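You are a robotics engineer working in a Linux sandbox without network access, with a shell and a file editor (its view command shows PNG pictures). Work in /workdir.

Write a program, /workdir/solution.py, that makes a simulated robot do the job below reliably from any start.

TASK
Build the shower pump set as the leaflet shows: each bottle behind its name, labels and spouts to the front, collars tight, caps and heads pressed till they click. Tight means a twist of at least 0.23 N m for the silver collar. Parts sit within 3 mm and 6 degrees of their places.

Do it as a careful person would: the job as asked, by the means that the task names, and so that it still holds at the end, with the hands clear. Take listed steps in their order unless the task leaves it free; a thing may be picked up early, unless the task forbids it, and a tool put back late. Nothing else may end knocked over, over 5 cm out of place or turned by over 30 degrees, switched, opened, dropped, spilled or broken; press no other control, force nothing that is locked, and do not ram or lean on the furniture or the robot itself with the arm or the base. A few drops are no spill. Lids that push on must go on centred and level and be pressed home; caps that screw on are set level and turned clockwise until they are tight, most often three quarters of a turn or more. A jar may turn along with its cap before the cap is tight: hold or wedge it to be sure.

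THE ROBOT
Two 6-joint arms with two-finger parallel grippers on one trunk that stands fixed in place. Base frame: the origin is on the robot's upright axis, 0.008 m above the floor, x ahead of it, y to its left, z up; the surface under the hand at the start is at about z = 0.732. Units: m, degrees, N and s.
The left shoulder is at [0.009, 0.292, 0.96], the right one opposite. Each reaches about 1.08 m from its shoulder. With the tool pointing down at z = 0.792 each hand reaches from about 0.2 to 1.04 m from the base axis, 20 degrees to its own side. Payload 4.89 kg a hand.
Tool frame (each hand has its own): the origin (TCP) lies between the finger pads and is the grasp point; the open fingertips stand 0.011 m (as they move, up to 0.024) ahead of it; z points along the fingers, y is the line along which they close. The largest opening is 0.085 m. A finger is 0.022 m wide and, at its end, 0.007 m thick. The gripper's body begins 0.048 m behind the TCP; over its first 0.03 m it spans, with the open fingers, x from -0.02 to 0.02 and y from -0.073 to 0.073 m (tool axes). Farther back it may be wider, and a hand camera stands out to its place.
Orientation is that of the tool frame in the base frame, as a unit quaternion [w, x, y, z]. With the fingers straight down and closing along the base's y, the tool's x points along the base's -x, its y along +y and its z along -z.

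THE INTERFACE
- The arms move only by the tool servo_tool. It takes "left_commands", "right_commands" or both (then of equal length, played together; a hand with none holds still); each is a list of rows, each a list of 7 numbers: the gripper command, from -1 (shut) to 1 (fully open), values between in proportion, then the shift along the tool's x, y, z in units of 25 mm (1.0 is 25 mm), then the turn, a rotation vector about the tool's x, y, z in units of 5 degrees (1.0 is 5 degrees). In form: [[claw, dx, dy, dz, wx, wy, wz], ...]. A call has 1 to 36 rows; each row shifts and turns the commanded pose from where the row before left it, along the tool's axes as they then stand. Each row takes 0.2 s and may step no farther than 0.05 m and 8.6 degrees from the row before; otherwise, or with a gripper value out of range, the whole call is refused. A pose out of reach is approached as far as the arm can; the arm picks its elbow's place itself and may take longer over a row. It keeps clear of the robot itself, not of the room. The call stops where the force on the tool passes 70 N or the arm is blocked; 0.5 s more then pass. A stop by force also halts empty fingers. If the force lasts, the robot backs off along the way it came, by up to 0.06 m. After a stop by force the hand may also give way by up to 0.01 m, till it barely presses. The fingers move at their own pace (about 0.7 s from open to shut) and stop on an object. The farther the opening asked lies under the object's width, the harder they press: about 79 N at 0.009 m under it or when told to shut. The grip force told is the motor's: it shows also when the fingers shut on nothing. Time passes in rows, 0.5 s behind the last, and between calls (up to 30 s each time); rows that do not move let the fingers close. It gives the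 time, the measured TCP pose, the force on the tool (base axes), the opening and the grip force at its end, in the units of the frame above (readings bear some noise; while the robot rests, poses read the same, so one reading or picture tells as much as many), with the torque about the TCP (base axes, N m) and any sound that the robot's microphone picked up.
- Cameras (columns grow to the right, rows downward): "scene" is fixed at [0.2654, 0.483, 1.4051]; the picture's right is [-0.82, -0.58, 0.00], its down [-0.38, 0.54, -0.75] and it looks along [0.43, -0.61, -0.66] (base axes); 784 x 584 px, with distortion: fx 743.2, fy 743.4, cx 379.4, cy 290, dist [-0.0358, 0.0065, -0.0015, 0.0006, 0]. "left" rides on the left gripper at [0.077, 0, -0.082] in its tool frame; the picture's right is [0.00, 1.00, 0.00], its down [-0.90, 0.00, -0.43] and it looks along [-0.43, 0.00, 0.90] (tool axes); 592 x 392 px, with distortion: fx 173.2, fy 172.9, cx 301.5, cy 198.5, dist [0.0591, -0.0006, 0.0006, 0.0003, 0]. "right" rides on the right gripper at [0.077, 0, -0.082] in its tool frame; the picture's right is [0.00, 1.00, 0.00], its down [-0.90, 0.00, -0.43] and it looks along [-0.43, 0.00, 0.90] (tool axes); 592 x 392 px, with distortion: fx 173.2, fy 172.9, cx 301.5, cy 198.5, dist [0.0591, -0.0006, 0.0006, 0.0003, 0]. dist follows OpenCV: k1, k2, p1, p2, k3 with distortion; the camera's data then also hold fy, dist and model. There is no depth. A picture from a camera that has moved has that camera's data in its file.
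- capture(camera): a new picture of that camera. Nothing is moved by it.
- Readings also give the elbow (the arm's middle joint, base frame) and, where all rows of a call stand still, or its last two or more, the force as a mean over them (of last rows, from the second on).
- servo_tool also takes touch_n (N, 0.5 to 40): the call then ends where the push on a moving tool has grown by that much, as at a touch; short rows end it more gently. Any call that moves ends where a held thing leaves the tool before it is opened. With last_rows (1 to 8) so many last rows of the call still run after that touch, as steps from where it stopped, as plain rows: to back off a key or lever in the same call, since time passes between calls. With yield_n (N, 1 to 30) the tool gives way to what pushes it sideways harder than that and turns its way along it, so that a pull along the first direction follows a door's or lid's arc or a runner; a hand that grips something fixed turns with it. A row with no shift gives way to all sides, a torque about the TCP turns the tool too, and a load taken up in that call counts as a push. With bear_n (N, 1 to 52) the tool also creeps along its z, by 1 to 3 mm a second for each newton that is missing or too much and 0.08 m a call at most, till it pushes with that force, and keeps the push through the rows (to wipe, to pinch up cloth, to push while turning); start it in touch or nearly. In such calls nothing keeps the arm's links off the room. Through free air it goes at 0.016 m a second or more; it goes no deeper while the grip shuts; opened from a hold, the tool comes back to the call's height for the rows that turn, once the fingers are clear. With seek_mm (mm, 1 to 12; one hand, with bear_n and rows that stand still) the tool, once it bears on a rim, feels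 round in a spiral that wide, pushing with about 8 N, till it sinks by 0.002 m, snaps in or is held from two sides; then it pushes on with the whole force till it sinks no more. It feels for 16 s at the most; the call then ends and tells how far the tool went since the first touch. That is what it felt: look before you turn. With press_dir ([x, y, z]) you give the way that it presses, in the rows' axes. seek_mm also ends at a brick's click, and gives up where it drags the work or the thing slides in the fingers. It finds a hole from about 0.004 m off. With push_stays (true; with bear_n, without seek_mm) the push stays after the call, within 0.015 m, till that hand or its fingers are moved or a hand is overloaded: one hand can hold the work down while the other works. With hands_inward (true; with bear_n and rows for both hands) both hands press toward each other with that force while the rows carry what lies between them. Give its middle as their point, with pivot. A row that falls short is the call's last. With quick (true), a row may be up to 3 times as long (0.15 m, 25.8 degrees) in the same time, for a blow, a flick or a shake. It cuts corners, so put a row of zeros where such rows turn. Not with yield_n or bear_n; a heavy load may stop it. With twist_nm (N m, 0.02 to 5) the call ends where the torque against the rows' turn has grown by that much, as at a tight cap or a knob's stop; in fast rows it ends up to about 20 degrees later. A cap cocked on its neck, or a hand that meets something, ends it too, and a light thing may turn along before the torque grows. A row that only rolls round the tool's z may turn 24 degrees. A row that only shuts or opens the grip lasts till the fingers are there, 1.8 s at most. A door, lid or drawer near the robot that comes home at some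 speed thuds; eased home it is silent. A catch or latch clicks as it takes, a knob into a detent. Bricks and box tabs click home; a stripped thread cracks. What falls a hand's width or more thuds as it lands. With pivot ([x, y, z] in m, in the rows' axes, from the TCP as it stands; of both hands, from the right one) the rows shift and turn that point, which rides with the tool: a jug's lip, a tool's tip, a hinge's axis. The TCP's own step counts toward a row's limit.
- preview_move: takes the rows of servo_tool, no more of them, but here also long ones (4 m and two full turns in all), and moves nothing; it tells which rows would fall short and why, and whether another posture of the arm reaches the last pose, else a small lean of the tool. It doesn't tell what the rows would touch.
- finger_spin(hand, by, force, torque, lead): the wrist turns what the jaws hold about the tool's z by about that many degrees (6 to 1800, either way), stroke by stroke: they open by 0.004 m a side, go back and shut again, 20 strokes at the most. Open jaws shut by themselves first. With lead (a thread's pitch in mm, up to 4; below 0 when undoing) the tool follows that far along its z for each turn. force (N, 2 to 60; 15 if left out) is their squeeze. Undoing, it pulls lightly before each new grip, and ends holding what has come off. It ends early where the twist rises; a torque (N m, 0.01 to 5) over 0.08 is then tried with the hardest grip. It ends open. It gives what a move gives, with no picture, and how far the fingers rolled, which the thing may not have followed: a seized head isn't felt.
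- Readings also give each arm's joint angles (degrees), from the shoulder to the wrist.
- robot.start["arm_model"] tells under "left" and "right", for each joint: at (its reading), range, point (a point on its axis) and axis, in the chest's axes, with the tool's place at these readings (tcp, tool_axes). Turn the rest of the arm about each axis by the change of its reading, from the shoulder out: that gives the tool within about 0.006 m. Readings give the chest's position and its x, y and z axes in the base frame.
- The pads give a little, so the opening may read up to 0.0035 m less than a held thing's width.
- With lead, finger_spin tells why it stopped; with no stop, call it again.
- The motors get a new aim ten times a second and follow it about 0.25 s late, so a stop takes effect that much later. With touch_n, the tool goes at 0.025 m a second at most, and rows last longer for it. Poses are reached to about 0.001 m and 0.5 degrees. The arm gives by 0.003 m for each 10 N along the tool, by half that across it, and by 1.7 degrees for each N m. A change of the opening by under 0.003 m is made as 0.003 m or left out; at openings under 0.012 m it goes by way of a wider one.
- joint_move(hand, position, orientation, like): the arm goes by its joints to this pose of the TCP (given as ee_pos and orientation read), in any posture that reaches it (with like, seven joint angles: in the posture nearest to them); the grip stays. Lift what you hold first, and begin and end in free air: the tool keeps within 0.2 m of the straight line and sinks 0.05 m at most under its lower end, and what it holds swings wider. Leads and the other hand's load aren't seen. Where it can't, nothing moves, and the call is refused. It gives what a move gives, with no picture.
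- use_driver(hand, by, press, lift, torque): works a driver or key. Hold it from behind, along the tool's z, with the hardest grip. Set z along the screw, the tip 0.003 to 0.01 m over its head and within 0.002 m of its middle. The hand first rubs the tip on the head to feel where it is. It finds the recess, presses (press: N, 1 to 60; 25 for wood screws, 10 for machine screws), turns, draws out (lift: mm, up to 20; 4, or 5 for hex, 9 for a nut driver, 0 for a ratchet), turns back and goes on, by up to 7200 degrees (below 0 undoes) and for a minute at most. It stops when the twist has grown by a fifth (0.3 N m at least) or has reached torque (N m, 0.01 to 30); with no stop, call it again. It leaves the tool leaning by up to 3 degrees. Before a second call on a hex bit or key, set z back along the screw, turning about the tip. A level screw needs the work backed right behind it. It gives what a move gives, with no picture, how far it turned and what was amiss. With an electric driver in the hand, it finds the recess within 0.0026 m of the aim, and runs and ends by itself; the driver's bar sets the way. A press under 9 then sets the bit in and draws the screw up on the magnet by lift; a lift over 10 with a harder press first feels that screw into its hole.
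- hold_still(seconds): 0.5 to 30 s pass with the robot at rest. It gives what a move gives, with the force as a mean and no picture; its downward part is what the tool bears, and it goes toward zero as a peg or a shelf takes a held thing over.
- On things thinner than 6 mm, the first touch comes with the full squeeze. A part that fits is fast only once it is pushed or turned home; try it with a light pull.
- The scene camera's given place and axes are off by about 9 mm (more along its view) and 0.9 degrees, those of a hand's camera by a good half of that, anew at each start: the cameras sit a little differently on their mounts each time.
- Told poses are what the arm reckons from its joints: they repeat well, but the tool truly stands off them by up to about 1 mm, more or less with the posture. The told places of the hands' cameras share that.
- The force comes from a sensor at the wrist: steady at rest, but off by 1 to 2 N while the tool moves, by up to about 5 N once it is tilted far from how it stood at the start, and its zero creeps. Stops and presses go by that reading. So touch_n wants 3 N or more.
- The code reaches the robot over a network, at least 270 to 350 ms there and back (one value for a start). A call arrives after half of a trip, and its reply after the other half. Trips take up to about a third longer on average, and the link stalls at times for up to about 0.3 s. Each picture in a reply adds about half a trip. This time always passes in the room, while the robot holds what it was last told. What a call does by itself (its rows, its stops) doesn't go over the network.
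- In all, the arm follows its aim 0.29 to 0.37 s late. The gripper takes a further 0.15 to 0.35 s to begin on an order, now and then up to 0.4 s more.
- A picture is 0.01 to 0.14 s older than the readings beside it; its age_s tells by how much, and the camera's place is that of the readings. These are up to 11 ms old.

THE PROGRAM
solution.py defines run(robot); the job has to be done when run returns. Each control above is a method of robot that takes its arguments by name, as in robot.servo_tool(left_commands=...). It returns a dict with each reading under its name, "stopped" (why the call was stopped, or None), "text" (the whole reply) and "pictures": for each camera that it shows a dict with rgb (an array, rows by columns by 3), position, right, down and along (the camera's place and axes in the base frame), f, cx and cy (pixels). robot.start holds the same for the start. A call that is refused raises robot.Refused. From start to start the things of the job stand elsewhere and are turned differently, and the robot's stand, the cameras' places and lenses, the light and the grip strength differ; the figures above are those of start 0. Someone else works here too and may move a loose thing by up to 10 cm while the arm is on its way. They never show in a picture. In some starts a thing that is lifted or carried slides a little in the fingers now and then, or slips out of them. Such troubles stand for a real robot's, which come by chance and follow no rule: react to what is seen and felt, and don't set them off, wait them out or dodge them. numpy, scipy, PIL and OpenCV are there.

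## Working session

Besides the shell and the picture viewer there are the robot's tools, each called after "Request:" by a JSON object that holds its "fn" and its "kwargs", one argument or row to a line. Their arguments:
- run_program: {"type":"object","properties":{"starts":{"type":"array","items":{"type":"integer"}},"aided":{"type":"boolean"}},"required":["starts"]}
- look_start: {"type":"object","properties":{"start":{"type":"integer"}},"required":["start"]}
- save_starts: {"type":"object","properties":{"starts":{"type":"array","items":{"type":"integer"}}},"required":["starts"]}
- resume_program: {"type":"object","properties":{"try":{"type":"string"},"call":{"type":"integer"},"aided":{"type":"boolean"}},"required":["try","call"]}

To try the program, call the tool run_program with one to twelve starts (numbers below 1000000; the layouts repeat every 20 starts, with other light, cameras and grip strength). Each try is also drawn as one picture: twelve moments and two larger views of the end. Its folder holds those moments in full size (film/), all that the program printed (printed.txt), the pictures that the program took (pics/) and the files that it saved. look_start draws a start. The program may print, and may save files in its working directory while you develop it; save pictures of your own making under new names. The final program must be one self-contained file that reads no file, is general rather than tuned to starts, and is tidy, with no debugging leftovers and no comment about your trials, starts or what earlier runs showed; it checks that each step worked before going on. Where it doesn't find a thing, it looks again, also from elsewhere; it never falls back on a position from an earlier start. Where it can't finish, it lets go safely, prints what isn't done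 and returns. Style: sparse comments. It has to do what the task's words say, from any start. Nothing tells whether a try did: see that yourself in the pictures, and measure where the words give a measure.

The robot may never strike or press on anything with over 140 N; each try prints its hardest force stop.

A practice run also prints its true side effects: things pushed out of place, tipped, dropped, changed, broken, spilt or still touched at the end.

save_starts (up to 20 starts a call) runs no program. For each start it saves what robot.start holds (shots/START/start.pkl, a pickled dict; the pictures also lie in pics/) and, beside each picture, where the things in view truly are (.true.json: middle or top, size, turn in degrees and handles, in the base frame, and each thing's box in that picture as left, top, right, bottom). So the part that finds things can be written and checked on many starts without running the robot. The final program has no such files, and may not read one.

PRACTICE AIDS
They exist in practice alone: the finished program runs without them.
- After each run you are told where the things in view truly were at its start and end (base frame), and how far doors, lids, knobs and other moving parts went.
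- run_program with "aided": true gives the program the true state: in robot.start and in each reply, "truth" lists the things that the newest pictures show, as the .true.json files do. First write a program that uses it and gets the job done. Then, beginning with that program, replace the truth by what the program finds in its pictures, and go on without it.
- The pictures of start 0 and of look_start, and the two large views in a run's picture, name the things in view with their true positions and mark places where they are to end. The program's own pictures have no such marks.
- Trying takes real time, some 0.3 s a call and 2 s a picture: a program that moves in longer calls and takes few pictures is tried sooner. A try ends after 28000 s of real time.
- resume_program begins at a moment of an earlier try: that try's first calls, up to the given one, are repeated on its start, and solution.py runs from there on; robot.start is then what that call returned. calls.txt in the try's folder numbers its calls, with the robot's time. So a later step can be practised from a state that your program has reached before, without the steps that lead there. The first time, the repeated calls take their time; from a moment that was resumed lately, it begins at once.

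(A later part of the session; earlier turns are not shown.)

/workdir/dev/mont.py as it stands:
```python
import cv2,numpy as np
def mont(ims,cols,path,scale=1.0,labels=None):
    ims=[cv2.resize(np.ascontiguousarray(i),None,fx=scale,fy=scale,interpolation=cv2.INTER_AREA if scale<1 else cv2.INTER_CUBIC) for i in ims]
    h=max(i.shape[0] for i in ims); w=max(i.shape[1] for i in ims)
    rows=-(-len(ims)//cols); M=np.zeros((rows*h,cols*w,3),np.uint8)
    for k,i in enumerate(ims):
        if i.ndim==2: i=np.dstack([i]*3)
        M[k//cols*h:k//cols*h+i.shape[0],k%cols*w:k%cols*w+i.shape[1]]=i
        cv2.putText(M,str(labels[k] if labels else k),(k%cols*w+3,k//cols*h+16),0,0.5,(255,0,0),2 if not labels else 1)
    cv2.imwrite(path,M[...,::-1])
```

```bash
cd /workdir && cat src/c_arm.py src/d_plan.py
```

```text
# Moving

DOWN = np.diag([-1.0, 1.0, -1.0])
WIDE = 0.085


class Trouble(Exception):
    """A step failed in a way that another attempt may put right."""


def upright(position, yaw):
    return Pose(position, turn(yaw) @ DOWN)


def tool_yaw(tool):
    return heading(tool.R[:, 1]) - 90


class Arm:
    def __init__(self, robot, name, readings):
        self.robot, self.name, self.side, self.readings = robot, name, SIDES[name], readings
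        self.base = np.add(readings['chest position'], readings['arm_model'][name]['point'][0])
        self.opening, self.mount, self.load = WIDE, np.zeros(6), []

    def read(self, key):
        return np.array(self.readings[f'{self.name}_{key}'])

    @property
    def pose(self):
        return Pose(self.read('ee_pos'), Rotation.from_quat(np.roll(self.read('orientation'), -1)).as_matrix())

    def look(self):
        picture = self.robot.capture(camera=self.name)['pictures'][self.name]
        return View(picture, self.mount, self.pose, self.read('finger_gap'))

    def posture(self, tool):
        """How much higher the tool could go (below 0 if out of reach), the arm's heading and the wrist's roll."""
        wrist = tool.p - 0.242 * tool.R[:, 2] - self.base
        azimuth = np.arctan2(wrist[1], wrist[0]) + self.side * np.arcsin(min(0.1333 / np.hypot(*wrist[:2]), 1))
        outward = np.array([np.cos(azimuth), np.sin(azimuth), 0])
        link = unit(tool.R[:, 2] @ outward * UP - tool.R[2, 2] * outward)
        joint = wrist - 0.0997 * link
        highest = np.sqrt(max(0.8 ** 2 - (joint @ outward) ** 2, 0))
        headroom = highest - joint[2] if max(-joint[2], 0) < highest and joint @ outward > 0.15 else -1.0
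        return headroom, np.degrees(azimuth), heading(-link @ tool.R)

    def strain(self, tool, rise):
        """The cost of working at a pose that is left by rising that far."""
        headroom, _, roll = self.posture(tool)
        return np.inf if headroom < rise or abs(roll) > 160 else 30 * max(rise + 0.12 - headroom, 0)

    def line(self, start, end, fractions):
        """Poses between two others, turning the way that doesn't wind the wrist past its stop."""
        ends = []
        for tool in (start, end):
            _, azimuth, roll = self.posture(tool)
            lean = unit(np.cross(tool.R[:, 2], UP)) * np.arccos(np.clip(-tool.R[2, 2], -1, 1))
            yaw = tool_yaw(Pose(R=Rotation.from_rotvec(-lean).as_matrix() @ tool.R))
            ends.append(np.r_[tool.p, lean, azimuth + roll + wrap(yaw - azimuth - roll)])
        between = ends[0] + np.outer(fractions, ends[1] - ends[0])
        return [Pose(v[:3], Rotation.from_rotvec(v[3:6]).as_matrix() @ turn(v[6]) @ DOWN) for v in between]

    def span(self, start, end):
        """The least number of rows from one pose to another."""
        first = start.inverse() @ self.line(start, end, [0.1])[0]
        return 10 * max(np.linalg.norm(first.p) / 0.045, Rotation.from_matrix(first.R).magnitude() / np.radians(7.5))

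    def leg(self, start, end, pace=1.0):
        """Poses a row apart that ease away from the start and in to the end."""
        rows = np.arange(np.ceil(self.span(start, end) / pace + 1)) + 0.5
        speed = np.minimum(np.minimum(rows, rows[::-1]), 1.5)
        return self.line(start, end, speed.cumsum() / speed.sum())

    def row(self, shift=(0, 0, 0), degrees=(0, 0, 0)):
        return np.r_[np.clip(2 * self.opening / WIDE - 1, -1, 1), np.divide(shift, 0.025), np.divide(degrees, 5)].tolist()

    def rows(self, path):
        poses = [self.pose]
        for pose in path:
            count = int(self.span(poses[-1], pose) / 1.08) + 1
            poses += self.line(poses[-1], pose, np.arange(1, count + 1) / count)
        steps = [a.inverse() @ b for a, b in zip(poses, poses[1:])]
        return [self.row(step.p, Rotation.from_matrix(step.R).as_rotvec(degrees=True)) for step in steps]

    def servo(self, rows, **limits):
        """Plays the rows; returns whether one of the limits ended them."""
        for first in range(0, len(rows), 36):
            before = self.pose
            reply = self.robot.servo_tool(**{f'{self.name}_commands': rows[first:first + 36]}, **limits)
            self.readings.update(reply)
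            self.readings['sounds'].append(reply.get('heard'))
            stopped = reply['stopped'] or ''
            if self.load:
                place(self.load, self.pose @ before.inverse() @ self.load[0].pose)
            if 'left the tool' in stopped:
                self.load = []
                raise Trouble('the part slipped out')
            if 'out of reach' in reply['text'] or 'passed its limit' in stopped or stopped and not limits:
                raise Trouble(stopped or 'a pose was out of reach')
            if stopped:
                return True
        return False

    def go(self, pose, pace=0.6):
        self.servo(self.rows(self.leg(self.pose, pose, pace)))

    def feel(self, pose, step=2.5 * MM, force=5):
        """Moves slowly to a pose; returns whether a touch ended the move."""
        count = int(np.linalg.norm(pose.p - self.pose.p) / step) + 1
        return self.servo(self.rows(self.line(self.pose, pose, np.arange(1, count + 1) / count)), touch_n=force)

    def grip(self, opening):
        self.opening = max(opening, 0)
        self.servo([self.row()])

    def align(self, goal, point, room):
        """Brings a point of the tool over its place at the goal, sinking by up to `room` to take up the joints' play."""
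        for _ in range(6):
            here = self.pose.to_world(point)
            error, twist = (goal.to_world(point) - here)[:2], wrap(tool_yaw(goal) - tool_yaw(self.pose))
            if np.linalg.norm(error) < 0.3 * MM and abs(twist) < 0.2:
                break
            sink = np.clip(room, 0, 2 * MM)
            room -= sink
            self.servo(self.rows([Pose(here + [*(0.9 * error), -sink], turn(0.9 * twist)) @ self.pose.shifted(-here)]))


# Planning

Grip = collections.namedtuple('Grip', 'width tips squeeze yaws y', defaults=(range(0, 360, 15), 0))
GRIPS = {
    'stand': Grip(7.2, 25, 10, (0, 180), 5.5),
    'tray': Grip(41.6, 8, 3, (0, 180)),
    'grate': Grip(13.6, 9, 5),
    'bottle': Grip(23.8, 106, 5),
    'plate': Grip(46, 2, 6, (0, 180)),
    'cap': Grip(18.6, 3.5, 9),
    'pump': Grip(14, 9, 4),
    'collar': Grip(31.6, 5, 6),
    'head': Grip(21.6, 4, 7, (70, 80, 90, 100, 110, 250, 260, 270, 280, 290)),
}
PLAY = 10 * MM
HEADWAY = 20 * MM


def width(thing):
    return GRIPS[thing.kind].width * MM * thing.scale


def grasps(thing):
    """Tool poses in the thing's frame, each with the cost of its lean."""
    grip = GRIPS[thing.kind]
    for yaw, lean in itertools.product(grip.yaws, [0] if thing.kind == 'collar' else range(-40, 41, 10)):
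        corner = 8 * np.cos(np.radians(lean)) + 11 * np.sin(np.radians(abs(lean)))
        pad = Pose(np.array([0, grip.y * thing.scale, grip.tips * thing.scale + corner]) * MM,
                   turn(yaw) @ DOWN @ turn(lean, (0, 1, 0)))
        yield abs(lean / 10) ** 1.4, pad @ Pose((8 * MM - fingertip(width(thing))) * UP)


def hand_points(gap):
    """Points on the fingers and on the rest of the hand."""
    clouds = []
    for k, box in enumerate(hand_boxes(gap).reshape(-1, 3, 2)):
        spacing = (4 if k < 2 else 8 if k < 10 else 16) * MM
        grid = np.array(list(itertools.product(*(np.linspace(a, b, int((b - a) / spacing) + 2) for a, b in box))))
        grid = grid[np.isclose(grid[:, :, None], box).any((1, 2))]
        clouds.append(np.r_[grid, grid * [1, -1, 1]])
    return np.vstack(clouds[:2]), np.vstack(clouds[2:])


def cloud(things):
    return np.vstack([np.zeros((0, 3))] + [thing.to_world(thing.shape.points) for thing in things])


class Clutter:
    """A height map of things on the table, widened by each of several margins."""
    STEP, ORIGIN, SIZE = 2 * MM, np.array([0.1, -0.9]), (650, 900)
    MARGINS, COSTS = (1, 2, 3, 5, 9), np.array([np.inf, 12, 4, 2, 0.7])

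    def __init__(self, things, table):
        heights = np.full(self.SIZE, table, np.float32)
        for thing in things:
            for piece in thing.shape.pieces:
                hull = ConvexHull(thing.to_world(piece))
                (i0, j0), (i1, j1) = self.cells(hull.min_bound), self.cells(hull.max_bound)
                xy = self.ORIGIN + np.dstack(np.mgrid[i0:i1 + 1, j0:j1 + 1]) * self.STEP
                rim, roof = ConvexHull(hull.points[:, :2]).equations, hull.equations[hull.equations[:, 2] > 0.2]
                inside = (xy @ rim[:, :2].T + rim[:, 2]).max(2) < 0
                top = (-(xy @ roof[:, :2].T + roof[:, 3]) / roof[:, 2]).min(2)
                heights[i0:i1 + 1, j0:j1 + 1] = np.maximum(heights[i0:i1 + 1, j0:j1 + 1], top * inside)
        discs = [cv2.getStructuringElement(cv2.MORPH_ELLIPSE, (2 * margin + 1,) * 2) for margin in self.MARGINS]
        self.maps = np.array([cv2.dilate(heights, disc) for disc in discs])

    def cells(self, points):
        return np.clip(np.round((points[..., :2] - self.ORIGIN) / self.STEP), 0, np.subtract(self.SIZE, 1)).astype(int)

    def depths(self, points):
        """For each margin, how far the points have to rise to be clear."""
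        i, j = self.cells(points).T
        return (self.maps[:, i, j] - points[:, 2]).max(1)

    def rise(self, points):
        return max(self.depths(points)[-1] + HEADWAY, 0)

    def crowding(self, points):
        return self.COSTS[self.depths(points) > 0].sum()


def cheapest(options, extra):
    """Of (cost, option) pairs, the option whose cost plus its extra cost is least, or None if none can be done."""
    best, choice = np.inf, None
    for cost, option in sorted(options, key=lambda pair: pair[0]):
        if cost >= best:
            break
        cost += extra(option)
        if cost < best:
            best, choice = cost, option
    return choice


def route(arm, end, clutter, cruise, pace):
    """A path that rises, crosses over the clutter no lower than `cruise` where reach allows, and sinks to the end."""
    start = arm.pose
    points = np.vstack([*hand_points(max(arm.opening, arm.read('finger_gap'))), start.to_local(cloud(arm.load))])

    @functools.cache
    def crossing(via):
        path = [start] + (arm.leg(start, via, pace) + arm.leg(via, end, pace) if via else arm.leg(start, end, pace))
        floor, ceiling = [], []
        for pose in path:
            away = min(np.linalg.norm((pose.p - other.p)[:2]) + 0.05 * np.linalg.norm(pose.R - other.R) for other in (start, end))
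            floor.append(pose.p[2] + HEADWAY + clutter.depths(pose.to_world(points))[min(int(away / 0.012) + 1, 4)])
            ceiling.append(pose.p[2] + arm.posture(pose)[0] + HEADWAY / 2)
        if any(np.greater(floor, ceiling)):
            return np.inf, None
        level = max(*floor, cruise)
        return 200 * (level - cruise), [Pose([*pose.p[:2], min(max(pose.p[2], level), top)], pose.R) for pose, top in zip(path, ceiling)]

    shifts = [0 * UP] + [turn(yaw)[:, 0] * 0.12 for yaw in range(0, 360, 45)]
    vias = [Pose(p + shift, R) for p in np.linspace(start.p, end.p, 3) for shift in shifts for R in (start.R, end.R)]
    options = [(arm.span(start, end), False)] + [(arm.span(start, via) + arm.span(via, end) + 5, via) for via in vias]
    via = cheapest(options, lambda via: crossing(via)[0])
    if via is None:
        raise Trouble('there is no clear way')
    path = crossing(via)[1]
    return arm.leg(start, path[0], 0.7 * pace) + path + path[-1:] + arm.leg(path[-1], end, 0.7 * pace)


def free_spots(thing, others, edge, arms):
    """Poses on the table for a thing, each with a cost for being far from the arms and close to other things."""
    near = [other.to_world(other.shape.points[::2]) for other in others]
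    points, firsts = np.vstack(near), np.cumsum([0] + [len(n) for n in near[:-1]])
    wanted = np.array([dict(head=0.085, cap=0.06, collar=0.06).get(other.kind, 0.05) for other in others])
    outline = thing.shape.corners * thing.scale
    is_stand = thing.kind == 'stand'
    tall = thing.shape.pieces[1] * thing.scale if is_stand else outline
    work = np.array([(x, ROW_Y, 0) for x in SLOT_X]) * MM * thing.scale * is_stand

    def gaps(pose, box):
        local = pose.to_local(points)[:, :2]
        return np.minimum.reduceat(np.linalg.norm(local - np.clip(local, box.min(0)[:2], box.max(0)[:2]), axis=1), firsts)

    def awkwardness(pose):
        far = sum(np.maximum(np.linalg.norm((pose.to_world(work) - arm.base)[:, :2], axis=1) - 0.82, 0).sum() for arm in arms)
        return 150 * far + 20 * (np.maximum(1 - gaps(pose, tall) / wanted, 0) ** 2).sum()

    spots = [(awkwardness(thing.pose), thing.pose)] if is_stand else []
    for x, y, yaw in itertools.product(np.arange(0.44, 0.78, 0.015), np.arange(-0.24, 0.25, 0.015), range(-90, 91, 15)):
        pose = Pose([x, y, edge.p[2]], turn(thing.pose.yaw + yaw))
        inset, room = edge.to_local(pose.to_world(outline))[:, 1].min(), gaps(pose, outline)
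        if inset > 0.02 and room.min() > 0.015:
            effort = 2 + 10 * np.linalg.norm(pose.p - thing.pose.p) + abs(yaw) / 15 + 50 * max(0.06 - inset, 0)
            spots.append((effort + awkwardness(pose) + 200 * np.maximum(0.04 - room, 0).sum(), pose))
    return sorted(spots, key=lambda spot: spot[0])[:40]
```

```bash
cd /workdir && sed -n 1,330p src/e_job.py
```

```text
# The job

# Where parts go, in the leaflet's order and in mm from the stand: their heights when set on and when home,
# how far above the first they meet their seat, and the turns that they may have.
Seat = collections.namedtuple('Seat', 'xs y rest home entry yaws', defaults=(range(0, 360, 30),))
SEATS = {
    'tray': Seat((0,), RECESS_Y, 14, 14, 4, (0, 180)),
    'grate': Seat((0,), RECESS_Y, 18, 18, 12.5, (0, 180)),
    'bottle': Seat(SLOT_X, ROW_Y, 14, 14, 22),
    'plate': Seat((0,), ROW_Y, 114, 114, 24, (0, 180)),
    'cap': Seat(POST_X, ROW_Y, 125.5, 124, 9),
    'pump': Seat(SLOT_X, ROW_Y, 137.5, 137.5, 28),
    'collar': Seat(SLOT_X, ROW_Y, 137, 127.8, 29),
    'head': Seat(SLOT_X, ROW_Y, 173, 166.5, 3, (0,)),
}
LOOKOUTS = ((0.52, -0.03, 0), (0.52, 0.14, 80), (0.76, 0.14, 80), (0.78, -0.02, 0), (0.76, -0.2, -80), (0.52, -0.2, -80))
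TABLE_AREA = (0.25, 1.1, -0.7, 0.55)
SEEN = 0.33
TIGHT_NM = 0.36


def level(pose, z):
    return Pose([*pose.p[:2], z], turn(pose.yaw))


class Job:
    def __init__(self, robot):
        self.robot, self.readings = robot, dict(robot.start, sounds=[])
        self.arms = [Arm(robot, name, self.readings) for name in SIDES]
        self.steps = [(kind, slot) for kind, seat in SEATS.items() for slot in range(len(seat.xs))]
        self.things, self.built, self.homes = [], [], {}
        self.table = self.scale = self.edge = self.stand = None

    # Finding things

    def tour(self, back=0.0):
        """Pictures of the whole table from both hands."""
        views = []
        for x, y, yaw in LOOKOUTS:
            rows = [arm.rows(arm.leg(arm.pose, upright([x - back, y + 0.22 * arm.side, 1.02], yaw))) for arm in self.arms]
            count = max(map(len, rows))
            for first in range(0, count, 36):
                self.readings.update(self.robot.servo_tool(**{
                    f'{arm.name}_commands': (own + [arm.row()] * count)[:count][first:first + 36] for arm, own in zip(self.arms, rows)}))
            views += [arm.look() for arm in self.arms]
        return views

    def survey(self, back):
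        views = self.tour(back)
        by_hand = [[view for view in views if view.mount is arm.mount] for arm in self.arms]
        for own in by_hand:
            fit_mount(own, spread(3, 3, 3, 0.4, 0.4, 0.4))
        overhead = Overhead(views, TABLE_AREA)
        self.table = max(np.arange(0.72, 0.78, 0.004), key=lambda z: (abs(overhead.edges(z)) ** 4).sum()) - 0.009
        self.scale = max(np.arange(0.88, 1.13, 0.02), key=lambda scale: sum(
            overhead.search(Thing(kind, Pose(self.table * UP), scale), 1)[0][0] for kind in ('plate', 'tray')))
        self.things = [Thing('leaflet', *straight_edge(views, (0.78, 1.12, -0.65, 0.55), self.table, np.arange(1, 1.21, 0.05)))]
        for wanted in (dict(stand=1, plate=1, grate=1, tray=1), dict(rack=1, bottle=3, head=3, collar=3, cap=2)):
            for kind, count in wanted.items():
                self.discover(kind, count, overhead)
            self.table, self.stand = calibrate(self.things[1:], views, self.table), self.things[1]
            self.scale, self.built = self.stand.scale, [self.stand]
            overhead.levels.clear()
        for own in by_hand:
            fit_mount(own, spread(1, 1, 1))
        rack, = self.loose('rack')
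        for x in RACK_X:
            pump = Thing('pump', Pose(rack.to_world(np.array([x, 0, RACK_TOP]) * MM), rack.pose.R), self.scale)
            pump.pose = fit([pump], views, self.things, spread(2, 2))[1]
            self.things.append(pump)
        self.edge = straight_edge(views, (0.2, 0.55, -0.55, 0.55), self.table, [1.6])[0]
        for view in views:
            note_colours(self.things, view)

    def discover(self, kind, count, overhead):
        for shown, pose in sightings([Thing(kind, Pose(self.table * UP), self.scale)], overhead, self.things, 2 * count + 4):
            thing = Thing(kind, pose, self.scale)
            if shown > SEEN and not any(thing.overlaps(other) for other in self.things):
                self.things.append(thing)
                if len(self.loose(kind)) == count:
                    return
        raise Trouble(f'a {kind} was not found')

    def loose(self, kind):
        return [thing for thing in self.things if thing.kind == kind and thing not in self.built]

    def group(self, thing):
        return list(self.built) if thing is self.stand else [thing]

    def besides(self, group):
        return [thing for thing in self.things if thing not in group]

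    def track(self, thing, views, reach=0.16):
        """Brings a thing's pose up to date, searching round it if need be; returns whether it was seen."""
        group = self.group(thing)
        shown, pose = fit(group, views, self.things, spread(2, 2, yaw=2 * bool(SYMMETRY[thing.kind])), Pose(thing.pose.p))
        if shown < 0.6:
            low, high = thing.corners.min(0) - reach, thing.corners.max(0) + reach
            overhead = Overhead(views, (low[0], high[0], low[1], high[1]))
            for elsewhere, new in sightings(group, overhead, self.besides(group), 4)[:1]:
                if elsewhere > max(shown + 0.15, SEEN + 0.07):
                    shown, pose = elsewhere, new
                    for yaw in range(0, 360, 90) if thing.kind == 'bottle' else ():
                        thing.colours[yaw].clear()
        if shown > SEEN:
            place(group, pose)
        return shown > SEEN

    def look(self, arm):
        """A picture from the hand; things that are plainly no longer in their places are sought in it."""
        view = arm.look()
        for thing in self.besides(self.built + arm.load):
            if thing.kind != 'leaflet' and thing.pose.p[2] < self.table + 0.005 and np.linalg.norm(thing.pose.p - view.camera.p) < 0.38:
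                found = match(thing, view, self.things)
                if len(found.points) > 0.7 * len(thing.edges(view.camera.p)[0]) and found.hits < 0.12 * found.weight.sum():
                    self.track(thing, [view])
        note_colours(self.things, view)
        return view

    def find(self, arm, thing):
        """Looks for a thing from where the hand is, then from round about; returns the last picture."""
        views = [self.look(arm)]
        if self.track(thing, views):
            return views[0]
        for yaw in (0, 80, -80):
            lookouts = [(back, upright([*(thing.pose.p + back * unit(arm.base - thing.pose.p))[:2], self.table + 0.28], yaw))
                        for back in np.arange(0, 0.4, 0.04)]
            self.travel(arm, cheapest(lookouts, lambda tool: arm.strain(tool, 0.01)))
            views.append(self.look(arm))
            if self.track(thing, views[1:], 0.1 * len(views)):
                return views[-1]
        raise Trouble(f'the {thing.kind} was not found')

    # Handling things

    def park(self, arm):
        rest = upright([0.38, 0.62 * arm.side, 1.08], 0)
        if np.linalg.norm(arm.pose.p - rest.p) > 0.05:
            arm.servo(arm.rows(route(arm, rest, Clutter(self.besides(arm.load), self.table), rest.p[2], 1)))

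    def travel(self, arm, end):
        for other in self.arms:
            if other is not arm:
                self.park(other)
        heavy = self.stand in arm.load
        short = np.linalg.norm((end.p - arm.pose.p)[:2]) < 0.02
        cruise = end.p[2] if heavy or short else self.table + 0.17
        arm.servo(arm.rows(route(arm, end, Clutter(self.besides(arm.load), self.table), cruise, 0.5 if heavy else 1)))

    def plan(self, things, goals):
        """The best arm, thing, grasp and goal, given the (cost, pose) goals that each thing may have."""
        everything, options = Clutter(self.things, self.table), []
        fingers, body = hand_points(width(things[0]) + PLAY)
        around = {thing: Clutter(self.besides(self.group(thing)), self.table) for thing in things}
        outline = things[0].pose.to_local(cloud(self.group(things[0])))

        @functools.cache
        def access(thing, pose, grasp):
            tool = pose @ grasp
            cost = (everything if pose is thing.pose else around[thing]).crowding(tool.to_world(body) - 2 * MM * UP)
            if self.on_stand(thing, pose):
                facing = tool.R[:, 1] @ self.stand.pose.R[:, 0]
                cost += 2 * (1 - abs(facing)) + 0.5 * (1 + facing)
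            else:
                cost += around[thing].crowding(tool.to_world(fingers))
            return cost, tool, around[thing].rise(np.r_[tool.to_world(np.r_[fingers, body]), pose.to_world(outline)])

        def effort(arm, thing, grasp, pose):
            if arm.strain(pose @ grasp, 0) == np.inf:
                return np.inf
            cost, tool, rise = access(thing, pose, grasp)
            return cost + arm.strain(tool, rise)

        for thing, arm in itertools.product(things, self.arms):
            ends = [(cost + np.linalg.norm(goal.p - thing.pose.p), goal) for cost, goal in goals(thing)]
            for lean, grasp in grasps(thing):
                first = lean + effort(arm, thing, grasp, thing.pose)
                options += [(first + cost, (arm, thing, grasp, goal)) for cost, goal in ends if first < np.inf]
        return cheapest(options, lambda option: effort(*option))

    def on_stand(self, thing, pose):
        return thing is not self.stand and (abs(self.stand.to_local(pose.p)[:2]) < (0.125, 0.066)).all()

    def hover(self, arm, thing, pose, grasp):
        """The tool's pose where it and the thing are just clear above a place."""
        group, tool = self.group(thing), pose @ grasp
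        points = np.r_[tool.to_world(np.vstack(hand_points(width(thing) + PLAY))), pose.to_world(thing.pose.to_local(cloud(group)))]
        return tool.raised(min(Clutter(self.besides(group), self.table).rise(points), arm.posture(tool)[0]))

    def pick(self, arm, thing, grasp):
        """Grips a thing; returns False if it is no longer where the grasp was planned."""
        planned, tool = thing.pose, thing.pose @ grasp
        arm.opening = width(thing) + PLAY
        clear = Clutter(self.things, self.table).rise(tool.to_world(np.vstack(hand_points(arm.opening))))
        self.travel(arm, tool.raised(min(max(clear, self.table + 0.17 - tool.p[2]), arm.posture(tool)[0])))
        self.find(arm, thing)
        tool = thing.pose @ grasp
        if np.linalg.norm((tool.p - arm.pose.p)[:2]) > 0.01 or abs(wrap(thing.pose.yaw - planned.yaw)) > 6:
            return False
        arm.go(tool.raised(min(clear, arm.pose.p[2] - tool.p[2])))
        if arm.feel(tool, 5 * MM) and arm.pose.p[2] > tool.p[2] + 2 * MM:
            arm.go(arm.pose.raised(HEADWAY))
            raise Trouble(f'the hand met something on its way to the {thing.kind}')
        view = arm.look()
        if not self.track(thing, [view]) or np.linalg.norm((thing.pose @ grasp).p - tool.p) > 0.004:
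            return False
        arm.grip(width(thing) - GRIPS[thing.kind].squeeze * MM)
        if arm.read('finger_force') < 4:
            arm.grip(arm.opening - 3 * MM)
        if arm.read('finger_force') < 4 or not -5 * MM < arm.read('finger_gap') - width(thing) < 2 * MM:
            arm.grip(width(thing) + PLAY)
            raise Trouble(f'the {thing.kind} was not gripped')
        arm.load = self.group(thing)
        if not self.on_stand(thing, thing.pose):
            self.homes[thing] = thing.pose
        twist = wrap(tool_yaw(arm.pose) - tool_yaw(thing.pose @ grasp)) * (len(GRIPS[thing.kind].yaws) == 2)
        across = arm.pose.R[:, 1]
        place(arm.load, Pose(thing.pose.p + across * (across @ (arm.pose.p - (thing.pose @ grasp).p)), turn(twist) @ thing.pose.R))
        return True

    def release(self, arm):
        thing = arm.load[0]
        arm.load = []
        arm.grip(width(thing) + 0.8 * PLAY)
        self.withdraw(arm)

    def withdraw(self, arm):
        clear = Clutter(self.things, self.table).rise(arm.pose.to_world(np.vstack(hand_points(arm.opening))))
        arm.go(arm.pose.raised(max(min(clear, arm.posture(arm.pose)[0]), 0)), 0.5)

    def held_at(self, arm, view):
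        """The tool's pose in the frame of what it holds, as the picture shows it."""
        pads = Pose(arm.pose.to_world((fingertip(arm.read('finger_gap')) - 8 * MM) * UP), turn(tool_yaw(arm.pose)))
        spin = 1.0 * bool(SYMMETRY[arm.load[0].kind])
        firm = fit(arm.load, [view], self.things, spread(0.7, 0.3, 0.3, 0.3, 0.7, spin), pads)
        slid = fit(arm.load, [view], self.things, spread(4, 0.3, 4, 0.3, 6, 4 * spin), pads)
        place(arm.load, slid[1] if slid[0] > firm[0] + 0.12 else firm[1])
        return arm.load[0].pose.inverse() @ arm.pose

    def set_down(self, arm, goal):
        thing = arm.load[0]
        self.travel(arm, self.hover(arm, thing, goal, thing.pose.inverse() @ arm.pose))
        tool = goal @ self.held_at(arm, self.look(arm))
        if thing.kind != 'pump' and any(Thing(thing.kind, goal, self.scale).overlaps(other) for other in self.besides(arm.load)):
            raise Trouble(f'the place for the {thing.kind} is taken')
        arm.go(tool.raised(arm.pose.p[2] - tool.p[2] - 5 * MM))
        if arm.feel(tool.raised(8 * MM), 5 * MM):
            raise Trouble(f'the {thing.kind} met something on its way down')
        arm.feel(tool.raised(-4 * MM), 2 * MM)
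        place(arm.load, level(thing.pose, goal.p[2]))
        self.release(arm)

    def relocate(self, thing):
        """Brings a thing to a roomy spot that both arms reach."""
        for _ in range(4):
            spots = free_spots(thing, self.besides(self.group(thing)), self.edge, self.arms)
            if not spots or spots[0][1] is thing.pose:
                return
            choice = self.plan([thing], lambda _: [spot for spot in spots if spot[1] is not thing.pose])
            if not choice:
                raise Trouble(f'the {thing.kind} cannot be reached')
            arm, _, grasp, goal = choice
            if self.pick(arm, thing, grasp):
                self.set_down(arm, goal)
                self.find(arm, thing)
                return

    # Fitting parts

    def seat(self, kind, slot, yaw=0):
        seat = SEATS[kind]
        return Pose(np.array([seat.xs[slot], seat.y, seat.rest]) * MM * self.scale, turn(yaw))

    def sight(self, view, kind, seat):
        """Where a part has to go, going by the stand and by the part that it sits on."""
        place(self.built, level(self.stand.pose, self.table))
        shown, pose = fit(self.built, [view], self.things, spread(2, 2, 1, 0.2, 0.2, 1), self.stand.pose @ seat)
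        if shown < SEEN - 0.08:
            raise Trouble('the stand is not where it was')
        place(self.built, pose)
        goal = pose @ seat
        kinds = dict(grate=['tray'], pump=['bottle'], collar=['pump'], head=['pump', 'collar']).get(kind, [])
        below = [part for part in self.built if part.kind in kinds and np.linalg.norm((part.pose.p - goal.p)[:2]) < 0.01]
        if below:
            place(below, fit(below, [view], self.things, spread(1, 1, 0, 0.3, 0.3, 0.5), goal)[1])
            goal.p = below[0].pose.to_world(below[0].pose.to_local(goal.p) * UP)
        return goal

    def insert(self, arm, part, seat):
        entry = SEATS[part.kind].entry * MM * self.scale
        for _ in range(3):
            self.travel(arm, self.hover(arm, part, self.stand.pose @ seat, part.pose.inverse() @ arm.pose))
            view = self.find(arm, self.stand)
            grasp = self.held_at(arm, view)
            if np.linalg.norm(((self.stand.pose @ seat @ grasp).p - arm.pose.p)[:2]) < 0.012:
                break
        tool = self.sight(view, part.kind, seat) @ grasp
        ready = entry + 14 * MM
        arm.go(tool.raised(max(arm.pose.p[2] - tool.p[2] - 8 * MM, ready)))
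        if arm.pose.p[2] > tool.p[2] + ready + 4 * MM and arm.feel(tool.raised(ready), 5 * MM):
            raise Trouble(f'the {part.kind} met something above its seat')
        for attempt in range(3):
            view = self.look(arm)
            grasp = self.held_at(arm, view)
            tool = self.sight(view, part.kind, seat) @ grasp
            arm.align(tool, grasp.inverse().p, arm.pose.p[2] - tool.p[2] - entry - 3 * MM)
            arm.feel(arm.pose.raised(tool.p[2] - arm.pose.p[2] - 4 * MM))
            if 2 * MM < arm.pose.p[2] - tool.p[2] < entry - 3 * MM:
                arm.feel(arm.pose.raised(tool.p[2] - arm.pose.p[2] - 6 * MM), force=12)
            if arm.pose.p[2] - tool.p[2] < 2 * MM:
                return
            arm.go(tool.raised(ready))
        raise Trouble(f'the {part.kind} does not go into its seat')

    def tighten(self, arm, collar):
        slack, start = arm.read('ft_torque')[2], arm.pose.p[2]
        travel = (SEATS['collar'].rest - SEATS['collar'].home) * MM * self.scale
        arm.load, tight = [], False
        for _ in range(8):
            arm.grip(width(collar) - 10 * MM)
            stroke = [arm.row(degrees=10 * UP)] * max(int(arm.posture(arm.pose)[2] + 150) // 10, 1)
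            if arm.servo(stroke, bear_n=10, twist_nm=0.2) or arm.read('ft_torque')[2] - slack > 0.15:
                while not tight and arm.posture(arm.pose)[2] > -168:
                    arm.servo([arm.row(degrees=1.2 * UP)] * 2, bear_n=10)
                    tight = arm.read('ft_torque')[2] - slack > TIGHT_NM
            sunk = start - arm.pose.p[2]
            arm.servo([arm.row(-3 * MM * UP)])
            arm.grip(width(collar) + 0.7 * PLAY)
```

```bash
cd /workdir && sed -n 331,800p src/e_job.py; cat debug.py; cat dbg.py
```

```text
            if tight:
                break
            back = 160 - arm.posture(arm.pose)[2]
            arm.servo([arm.row(degrees=-back / 16 * UP)] * 16)
        collar.pose = collar.pose.raised(-sunk)
        self.withdraw(arm)
        if not tight or sunk < travel - 3 * MM:
            raise Trouble('the collar did not screw down')

    def press(self, arm, part):
        top = [*part.pose.p[:2], part.corners[:, 2].max() + fingertip(0)]
        options = [(5 * (other is not arm) + abs(yaw) / 90, (other, upright(top, tool_yaw(arm.pose) + yaw)))
                   for other in self.arms for yaw in (0, 90, -90)]
        arm, tool = cheapest(options, lambda option: option[0].strain(option[1], 0.03))
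        arm.grip(0)
        self.travel(arm, tool.raised(HEADWAY))
        arm.align(tool, fingertip(0) * UP, 10 * MM)
        arm.feel(arm.pose.raised(tool.p[2] - arm.pose.p[2] - 8 * MM))
        for force in (25, 40, 52, 52):
            if 'snap' not in str(self.readings['sounds']):
                arm.servo([arm.row()] * 8, bear_n=force)
        arm.go(arm.pose.raised(0.035))
        if 'snap' not in str(self.readings['sounds']):
            raise Trouble(f'the {part.kind} did not click')

    def inspect(self, arm, part, seat):
        view = self.look(arm)
        goal = self.sight(view, part.kind, seat)
        part.pose = level(part.pose, goal.p[2])
        shown, part.pose = fit([part], [view], self.things, spread(1.5, 1.5, 0.5, 0.3, 0.3, 2 * bool(SYMMETRY[part.kind])))
        off = goal.inverse() @ part.pose
        if shown < SEEN - 0.1 or np.linalg.norm(off.p) > 3 * MM or SYMMETRY[part.kind] and abs(off.yaw) > 4.5:
            raise Trouble(f'the {part.kind} does not sit right')

    def parts_for(self, kind, slot):
        if kind != 'bottle':
            return self.loose(kind)
        bottles = sorted((thing for thing in self.things if thing.kind == kind), key=lambda bottle: -np.median(bottle.colours['body']))
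        names = [self.stand.colours[name] for name in range(3)]
        warmth = [np.median(name) for name in names] if all(names) else [1, 0, -1]
        return [bottles[sum(other > warmth[slot] for other in warmth)]]

    def install(self, kind, slot):
        def goals(part):
            yaws = [label_turn(part)] if kind == 'bottle' else SEATS[kind].yaws
            return [(0, self.stand.pose @ self.seat(kind, slot, yaw)) for yaw in yaws]

        if (kind, slot) == ('bottle', 0):
            self.relocate(self.stand)
        parts = self.parts_for(kind, slot)
        choice = self.plan(parts, goals)
        for thing in (self.stand, parts[0]):
            if not choice and thing.kind != 'pump':
                self.relocate(thing)
                choice = self.plan(parts, goals)
        if not choice:
            raise Trouble(f'no arm can bring the {kind} to its place')
        arm, part, grasp, goal = choice
        seat = self.stand.pose.inverse() @ goal
        if not self.pick(arm, part, grasp):
            raise Trouble(f'the {kind} has moved')
        self.readings['sounds'].clear()
        self.insert(arm, part, seat)
        home = seat.raised((SEATS[kind].home - SEATS[kind].rest) * MM * self.scale)
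        if kind == 'collar':
            self.tighten(arm, part)
            seat = home
        else:
            self.release(arm)
        self.inspect(arm, part, seat)
        if kind == 'bottle' and abs(wrap(label_turn(part) - seat.yaw)) > 45:
            raise Trouble('the label is not at the front')
        if kind in ('cap', 'head'):
            self.press(arm, part)
            part.pose = part.pose.raised(home.p[2] - seat.p[2])
        self.built.append(part)

    def empty_hands(self):
        for arm in self.arms:
            if arm.load:
                self.set_down(arm, self.homes[arm.load[0]])

    def persist(self, action, attempts):
        for attempt in range(attempts):
            try:
                self.empty_hands()
                return action(attempt)
            except Trouble as trouble:
                print(f'Trying again: {trouble}.')
                last = trouble
        raise last

    def work(self):
        if not self.built:
            self.persist(lambda attempt: self.survey(0.04 * attempt), 3)
        while self.steps:
            self.persist(lambda _: self.install(*self.steps[0]), 5)
            self.steps.pop(0)


def run(robot):
    job = Job(robot)
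    try:
        job.work()
    except (Trouble, robot.Refused) as trouble:
        print(f'Stopped: {trouble}. Not fitted:', ', '.join(f'{kind} {slot + 1}' for kind, slot in job.steps))
        job.empty_hands()
    for arm in job.arms:
        job.park(arm)cat: debug.py: No such file or directory
cat: dbg.py: No such file or directory
```

```bash
cd /workdir && cat dev/debug.py; echo ------; cat dev/dbg.py; echo ------; cat dev/load.py; echo -----; ls runs | tail -30; ls dev shots | head -80
```

```text
# ---- practice harness ----
import pickle, sys, time, base64, traceback
LOG = open('log.txt', 'w'); FITS = []; VIEWS = []; STATES = {}; STATE = None; HOOK = None
def log(*a): print(*a, file=LOG, flush=True)
def mm(v): return ' '.join(f'{x*1e3:.1f}' for x in v)
def snap(t): return (t.kind, t.pose.p.copy(), t.pose.R.copy(), t.scale)
class Spy:
    def __init__(s, r): s.r, s.start, s.Refused, s.n = r, r.start, r.Refused, 0
    def capture(s, **k):
        s.n += 1; return s.r.capture(**k)
    def __getattr__(s, name):
        def call(**k):
            r = getattr(s.r, name)(**k); s.n += 1
            h = 'left' if 'left_commands' in k else 'right'; q = r[h + '_orientation']; rows = k.get(h + '_commands', [[0]])
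            R = Rotation.from_quat(np.roll(q, -1)).as_matrix()
            log(f"   #{s.n} t{r['t']:.0f} {h[0]} {sys._getframe(2).f_code.co_name} n{len(rows)} g{(rows[-1][0]+1)*42.5:.0f}", *[f'{a}={b}' for a, b in k.items() if 'comm' not in a], '->', mm(r[h + '_ee_pos']),
                f'y{wrap(tool_yaw(Pose(R=R))):.1f}', 'F', *r[h + '_contact_force'], 'T', r[h + '_ft_torque'][2], f"gap {r[h+'_finger_gap']*1e3:.1f}/{r[h+'_finger_force']:.0f}", (r['stopped'] or '')[:70], r.get('heard') or '')
            return r
        return call
_look = Arm.look
def look(s):
    v = _look(s); v.n = s.robot.n
    VIEWS.append(dict(n=v.n, hand=s.name, tool=(v.tool.p, v.tool.R), gap=float(v.gap), told=(v.told.p, v.told.R), focal=v.focal, centre=v.centre, dist=v.dist, mount=s.mount, png=cv2.imencode('.png', v.rgb)[1]))
    return v
Arm.look = look
_fit = fit
def fit(group, views, others, slack, frame=None):
    shown, pose = _fit(group, views, others, slack, frame); who = sys._getframe(1).f_code.co_name
    if len(views) < 6:
        FITS.append(dict(who=who, n=[v.n for v in views], group=[snap(t) for t in group], others=[snap(t) for t in others if t not in group], slack=slack, frame=frame and (frame.p, frame.R), shown=shown, pose=(pose.p, pose.R)))
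        f = frame or group[0].pose; ch = pose @ group[0].pose.inverse(); T = turn(tool_yaw(views[-1].tool))
        if who != 'sightings' or shown > .3: log(f'  fit{len(FITS)-1} @{views[-1].n} {who} {group[0].kind} {shown:.2f} d', mm((ch.to_world(f.p) - f.p) @ T), 'r', mm(Rotation.from_matrix(ch.R).as_rotvec(degrees=True) @ T / 1e3))
    return shown, pose
def traced(name):
    f = getattr(Job, name)
    def g(s, *a):
        if name == 'install':
            STATES[s.robot.n] = pickle.dumps(dict(things=[snap(t) + (dict(t.colours),) for t in s.things], built=[s.things.index(t) for t in s.built], steps=s.steps, table=s.table, scale=s.scale, edge=(s.edge.p, s.edge.R),
                homes={s.things.index(t): (p.p, p.R) for t, p in s.homes.items()}, mounts=[m.mount for m in s.arms], opening=[m.opening for m in s.arms]))
        log(('\n== ' if name == 'install' else ' ') + name, f'@{s.robot.n}', *[x.name if isinstance(x, Arm) else f'{x.kind} {mm(x.pose.p)} y{x.pose.yaw:.0f} t{x.pose.tilt:.0f}' if isinstance(x, Thing) else f'[{mm(x.p)} y{x.yaw:.0f} t{x.tilt:.0f}]' if isinstance(x, Pose) else x for x in a if not isinstance(x, (View, list))])
        try: r = f(s, *a)
        except Trouble as e:
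            if name in ('install', 'survey'): log('TROUBLE', a, e); print(f'@{s.robot.n}', a, end=' ')
            raise
        if name == 'inspect':
            o = (s.stand.pose @ a[2]).inverse() @ a[1].pose; log('  OFF', a[1].kind, mm(a[2].R @ o.p), f'{o.yaw:.1f}')
        if name == 'survey': log(f'table {s.table:.4f} scale {s.scale:.3f}', *[f'\n  {t.kind} {mm(t.pose.p)} {t.pose.yaw:.0f}' for t in s.things])
        return r
    setattr(Job, name, g)
for _n in 'survey install pick insert release tighten press inspect relocate set_down right recover review'.split():
    if hasattr(Job, _n): traced(_n)
_init = Job.__init__
def init(s, robot):
    _init(s, robot)
    if STATE:
        d = pickle.loads(base64.b64decode(STATE))
        for k, p, R, c, col in d['things']: s.things.append(Thing(k, Pose(p, R), c)); s.things[-1].colours.update(col)
        s.built = [s.things[i] for i in d['built']]; s.stand = s.built[0]; s.steps, s.table, s.scale, s.edge = d['steps'], d['table'], d['scale'], Pose(*d['edge'])
        s.homes = {s.things[i]: Pose(*p) for i, p in d['homes'].items()}
        for a, m, o in zip(s.arms, d['mounts'], d['opening']): a.mount[:] = m; a.opening = o
    if HOOK: HOOK(s)
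Job.__init__ = init
_run = run
def run(robot):
    t0 = time.process_time()
    try: _run(Spy(robot))
    except Exception: log(traceback.format_exc()); raise
    finally:
        pickle.dump(dict(fits=FITS, views=VIEWS, states=STATES), open('dbg.pkl', 'wb')); log(f'cpu {time.process_time()-t0:.0f}')
------
# python dev/dbg.py RUN fit-ids...   (before/after overlays)
from load import *
class Run:
    def __init__(s,name): s.d=pickle.load(open(f'/workdir/runs/{name}/dbg.pkl','rb')); s.fits=s.d['fits']; s.V={}
    def view(s,n):
        if n not in s.V:
            m=next(v for v in s.d['views'] if v['n']==n); v=View.__new__(View)
            v.rgb=cv2.imdecode(m['png'],1); v.mount=m['mount']; v.tool=Pose(*m['tool']); v.gap=m['gap']; v.told=Pose(*m['told']); v.focal,v.centre,v.dist=m['focal'],m['centre'],m['dist']; v.hand=m['hand']; v.n=n; s.V[n]=v
        return s.V[n]
    def case(s,i):
        f=s.fits[i]; T=lambda L:[Thing(k,Pose(p,R),c) for k,p,R,c in L]
        return T(f['group']),[s.view(n) for n in f['n']],T(f['others']),f['slack'],f['frame'] and Pose(*f['frame'])
    def show(s,i,r=None,size=420):
        g,V,o,_,fr=s.case(i); place(g,Pose(*s.fits[i]['pose'])); v=V[-1]
        if r is None: r=42 if g[0].kind in('cap','collar','head') else 70 if g[0].kind in('pump','bottle') else 210
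        return overlay(v,g,size//(2*r),(g[0].to_world(g[0].shape.middle*(g[0].kind!='pump')),r),o+g)
if __name__=='__main__':
    R=Run(sys.argv[1]); I=[a.split(':') for a in sys.argv[2:]]
    mont([R.show(*map(int,i)) for i in I],min(4,len(I)),'/workdir/pics/m.png',labels=[f"{i[0]} {R.fits[int(i[0])]['who']} {R.fits[int(i[0])]['shown']:.2f}" for i in I])
------
import glob,pickle,sys,types,numpy as np,cv2,time
sys.path.insert(0,'/workdir/dev')
from mont import mont
src=''.join(open(f).read() for f in sorted(glob.glob('/workdir/src/[a-z]_*.py')))
open('/workdir/dev/sol.py','w').write(src)
import sol
from sol import *
STARTS=list(range(20,40))
def pics(s): return pickle.load(open(glob.glob(f'/workdir/runs/01[57]_start{s}/pics.pkl')[0],'rb'))
def views(P,mounts=None,gap=.085):
    mounts=mounts or {h:np.zeros(6) for h in SIDES}
    V=[View(p,mounts[p['cam']],Pose(*p['pose']),p.get('gap',gap)) for p in P]
    for v,p in zip(V,P): v.hand=p['cam']
    return V,mounts
KIND={'pump stand':'stand','black drip tray':'tray','drip grate':'grate','white pump':'pump','bamboo top plate':'plate','silver collar':'collar','black pump head':'head','post cap':'cap'}
def true_things(P):
    T=[]
    for p in P:
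        for t in p['truth']:
            if 'centre' in t and not any(u['name']==t['name'] and np.linalg.norm(np.subtract(u['centre'],t['centre']))<.004 for u in T): T.append(t)
    return T
def as_things(T,s=None):
    st=[t for t in T if t['name']=='pump stand']
    if s is None: s=(st[0]['size'][0]+st[0]['size'][1])/.382
    out=[]
    for t in T:
        k='bottle' if 'bottle' in t['name'] else KIND.get(t['name'])
        if not k: continue
        R=turn(t['yaw']); p=np.array([*t['centre'][:2],t['foot_top_z'][0]])
        if k=='head': p+=R[:,1]*.018*s
        if k=='pump': p[2]+=.11*s
        th=Thing(k,Pose(p,R),s); th.name=t['name']; out.append(th)
    return out,s,(st[0]['foot_top_z'][0] if st else None)
def overlay(v,things,k=2,crop=None,others=None):
    im=cv2.resize(v.rgb,None,fx=k,fy=k,interpolation=cv2.INTER_CUBIC)
    for t in things:
        m=match(t,v,things if others is None else others)
        if not len(m.points): continue
        good=(m.trust*np.exp(-.5*m.peaks**2)).max(1)>.4
        for (x,y),g in zip((v.project(m.points)+.5)*k-.5,good): cv2.circle(im,(int(x*16),int(y*16)),10 if k<4 else 16,(0,255,0) if g else (255,0,0),-1,cv2.LINE_AA,4)
    if crop is not None:
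        c,r=crop; x,y=((v.project(c)+.5)*k).astype(int); r*=k
        im=cv2.getRectSubPix(im,(2*r,2*r),(float(x)-.5,float(y)-.5))
    return im
def truth_cal(V,M,th,free=.5,rounds=(50,1,0,0)):
    n=len(th); sl=np.r_[np.tile(spread(free,free,0,0,0,free),n),np.tile(spread(4,4,4,.4,.4,.4),2),.002]; tot=np.zeros(len(sl))
    for search in rounds:
        ms=[];J=[]
        for v in V:
            v.__dict__.pop('open_area',None)
            for i,t in enumerate(th):
                m=match(t,v,th); r=np.zeros((len(m.points),len(sl))); r[:,6*i:6*i+6]=m.rates(t.pose); k=6*n+6*(v.hand=='right')
                r[:,k:k+6]=-m.rates(v.camera); r[:,-1]=(m.pull*(m.points-t.pose.p)).sum(1); ms.append(m);J.append(r)
        st=settle(ms,np.vstack(J)*sl,tot,min(search,1)); tot+=st; st=st*sl
        for i,t in enumerate(th): t.pose=t.pose.nudged(st[6*i:6*i+6]); t.scale*=1+st[-1]
        M['left']+=st[6*n:6*n+6];M['right']+=st[6*n+6:-1]
    return sum(m.hits for m in ms)/sum(m.weight.sum() for m in ms)
def geo0():
    P=pickle.load(open('/workdir/dev/geo0.pkl','rb'))[:33]; M,T=pickle.load(open('/workdir/dev/fit0.pkl','rb')); V,M=views(P,M)
    return [v for i,v in enumerate(V) if i not in(17,29,30)],M,[Thing(k,Pose(p,R),s) for k,p,R,s in T]
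def rect(v,t,o,ex,ey,x0,x1,y0,y1,res,tick=10):
    xs=np.arange(x0,x1,res); ys=np.arange(y1,y0,-res)
    X=t.to_world((np.array(o)+xs[None,:,None]*np.array(ex)+ys[:,None,None]*np.array(ey))*MM)
    im=cv2.remap(v.rgb,v.project(X).astype('f'),None,cv2.INTER_CUBIC); im=(255*(im/255.)**.75).astype(np.uint8)
    for a in range(int(np.ceil(x0/tick))*tick,int(x1),tick):
        x=int(round((a-x0)/res)); im[::6,x:x+1]=(255,0,255); cv2.putText(im,str(a),(x,im.shape[0]-3),0,.33,(255,255,0))
    for a in range(int(np.ceil(y0/tick))*tick,int(y1),tick):
        y=int(round((y1-a)/res)); im[y:y+1,::6]=(255,0,255); cv2.putText(im,str(a),(0,y),0,.33,(255,255,0))
    return im
def side(v,t,r,z0,z1,res,o=(0,0,0),tick=10):
    d=t.to_local(v.camera.p)-np.array(o)*MM; return rect(v,t,o,unit(np.array([-d[1],d[0],0])),UP,-r,r,z0,z1,res,tick)
-----
010_start0
011_start0
012_start0
013_start0
014_start0
015_start21
015_start22
015_start23
015_start25
015_start26
015_start27
015_start29
015_start31
015_start33
015_start34
015_start36
015_start39
016_start0
017_start20
017_start24
017_start28
017_start30
017_start32
017_start35
017_start37
017_start38
018_start20
018_start21
018_start26
018_start34
dev:
ba.py
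cal.pkl
cal0.pkl
dbg.py
debug.py
det.pkl
draw.py
dry.py
edges.pkl
fit0.pkl
geo0.pkl
grip0.pkl
head0.pkl
lib0.py
load.py
mont.py
mounts.pkl
old_sift.py
ortho.py
phys1.py
phys2.py
phys_head.py
sol.py
survey1.py
t1.py
t_cal.py
t_cal2.py
t_det.py
t_dims.py
t_fit.py
t_hand.py
t_hand2.py
t_intr.py

shots:
0
1
10
11
12
13
14
15
16
17
18
19
2
3
4
5
6
7
8
9
```

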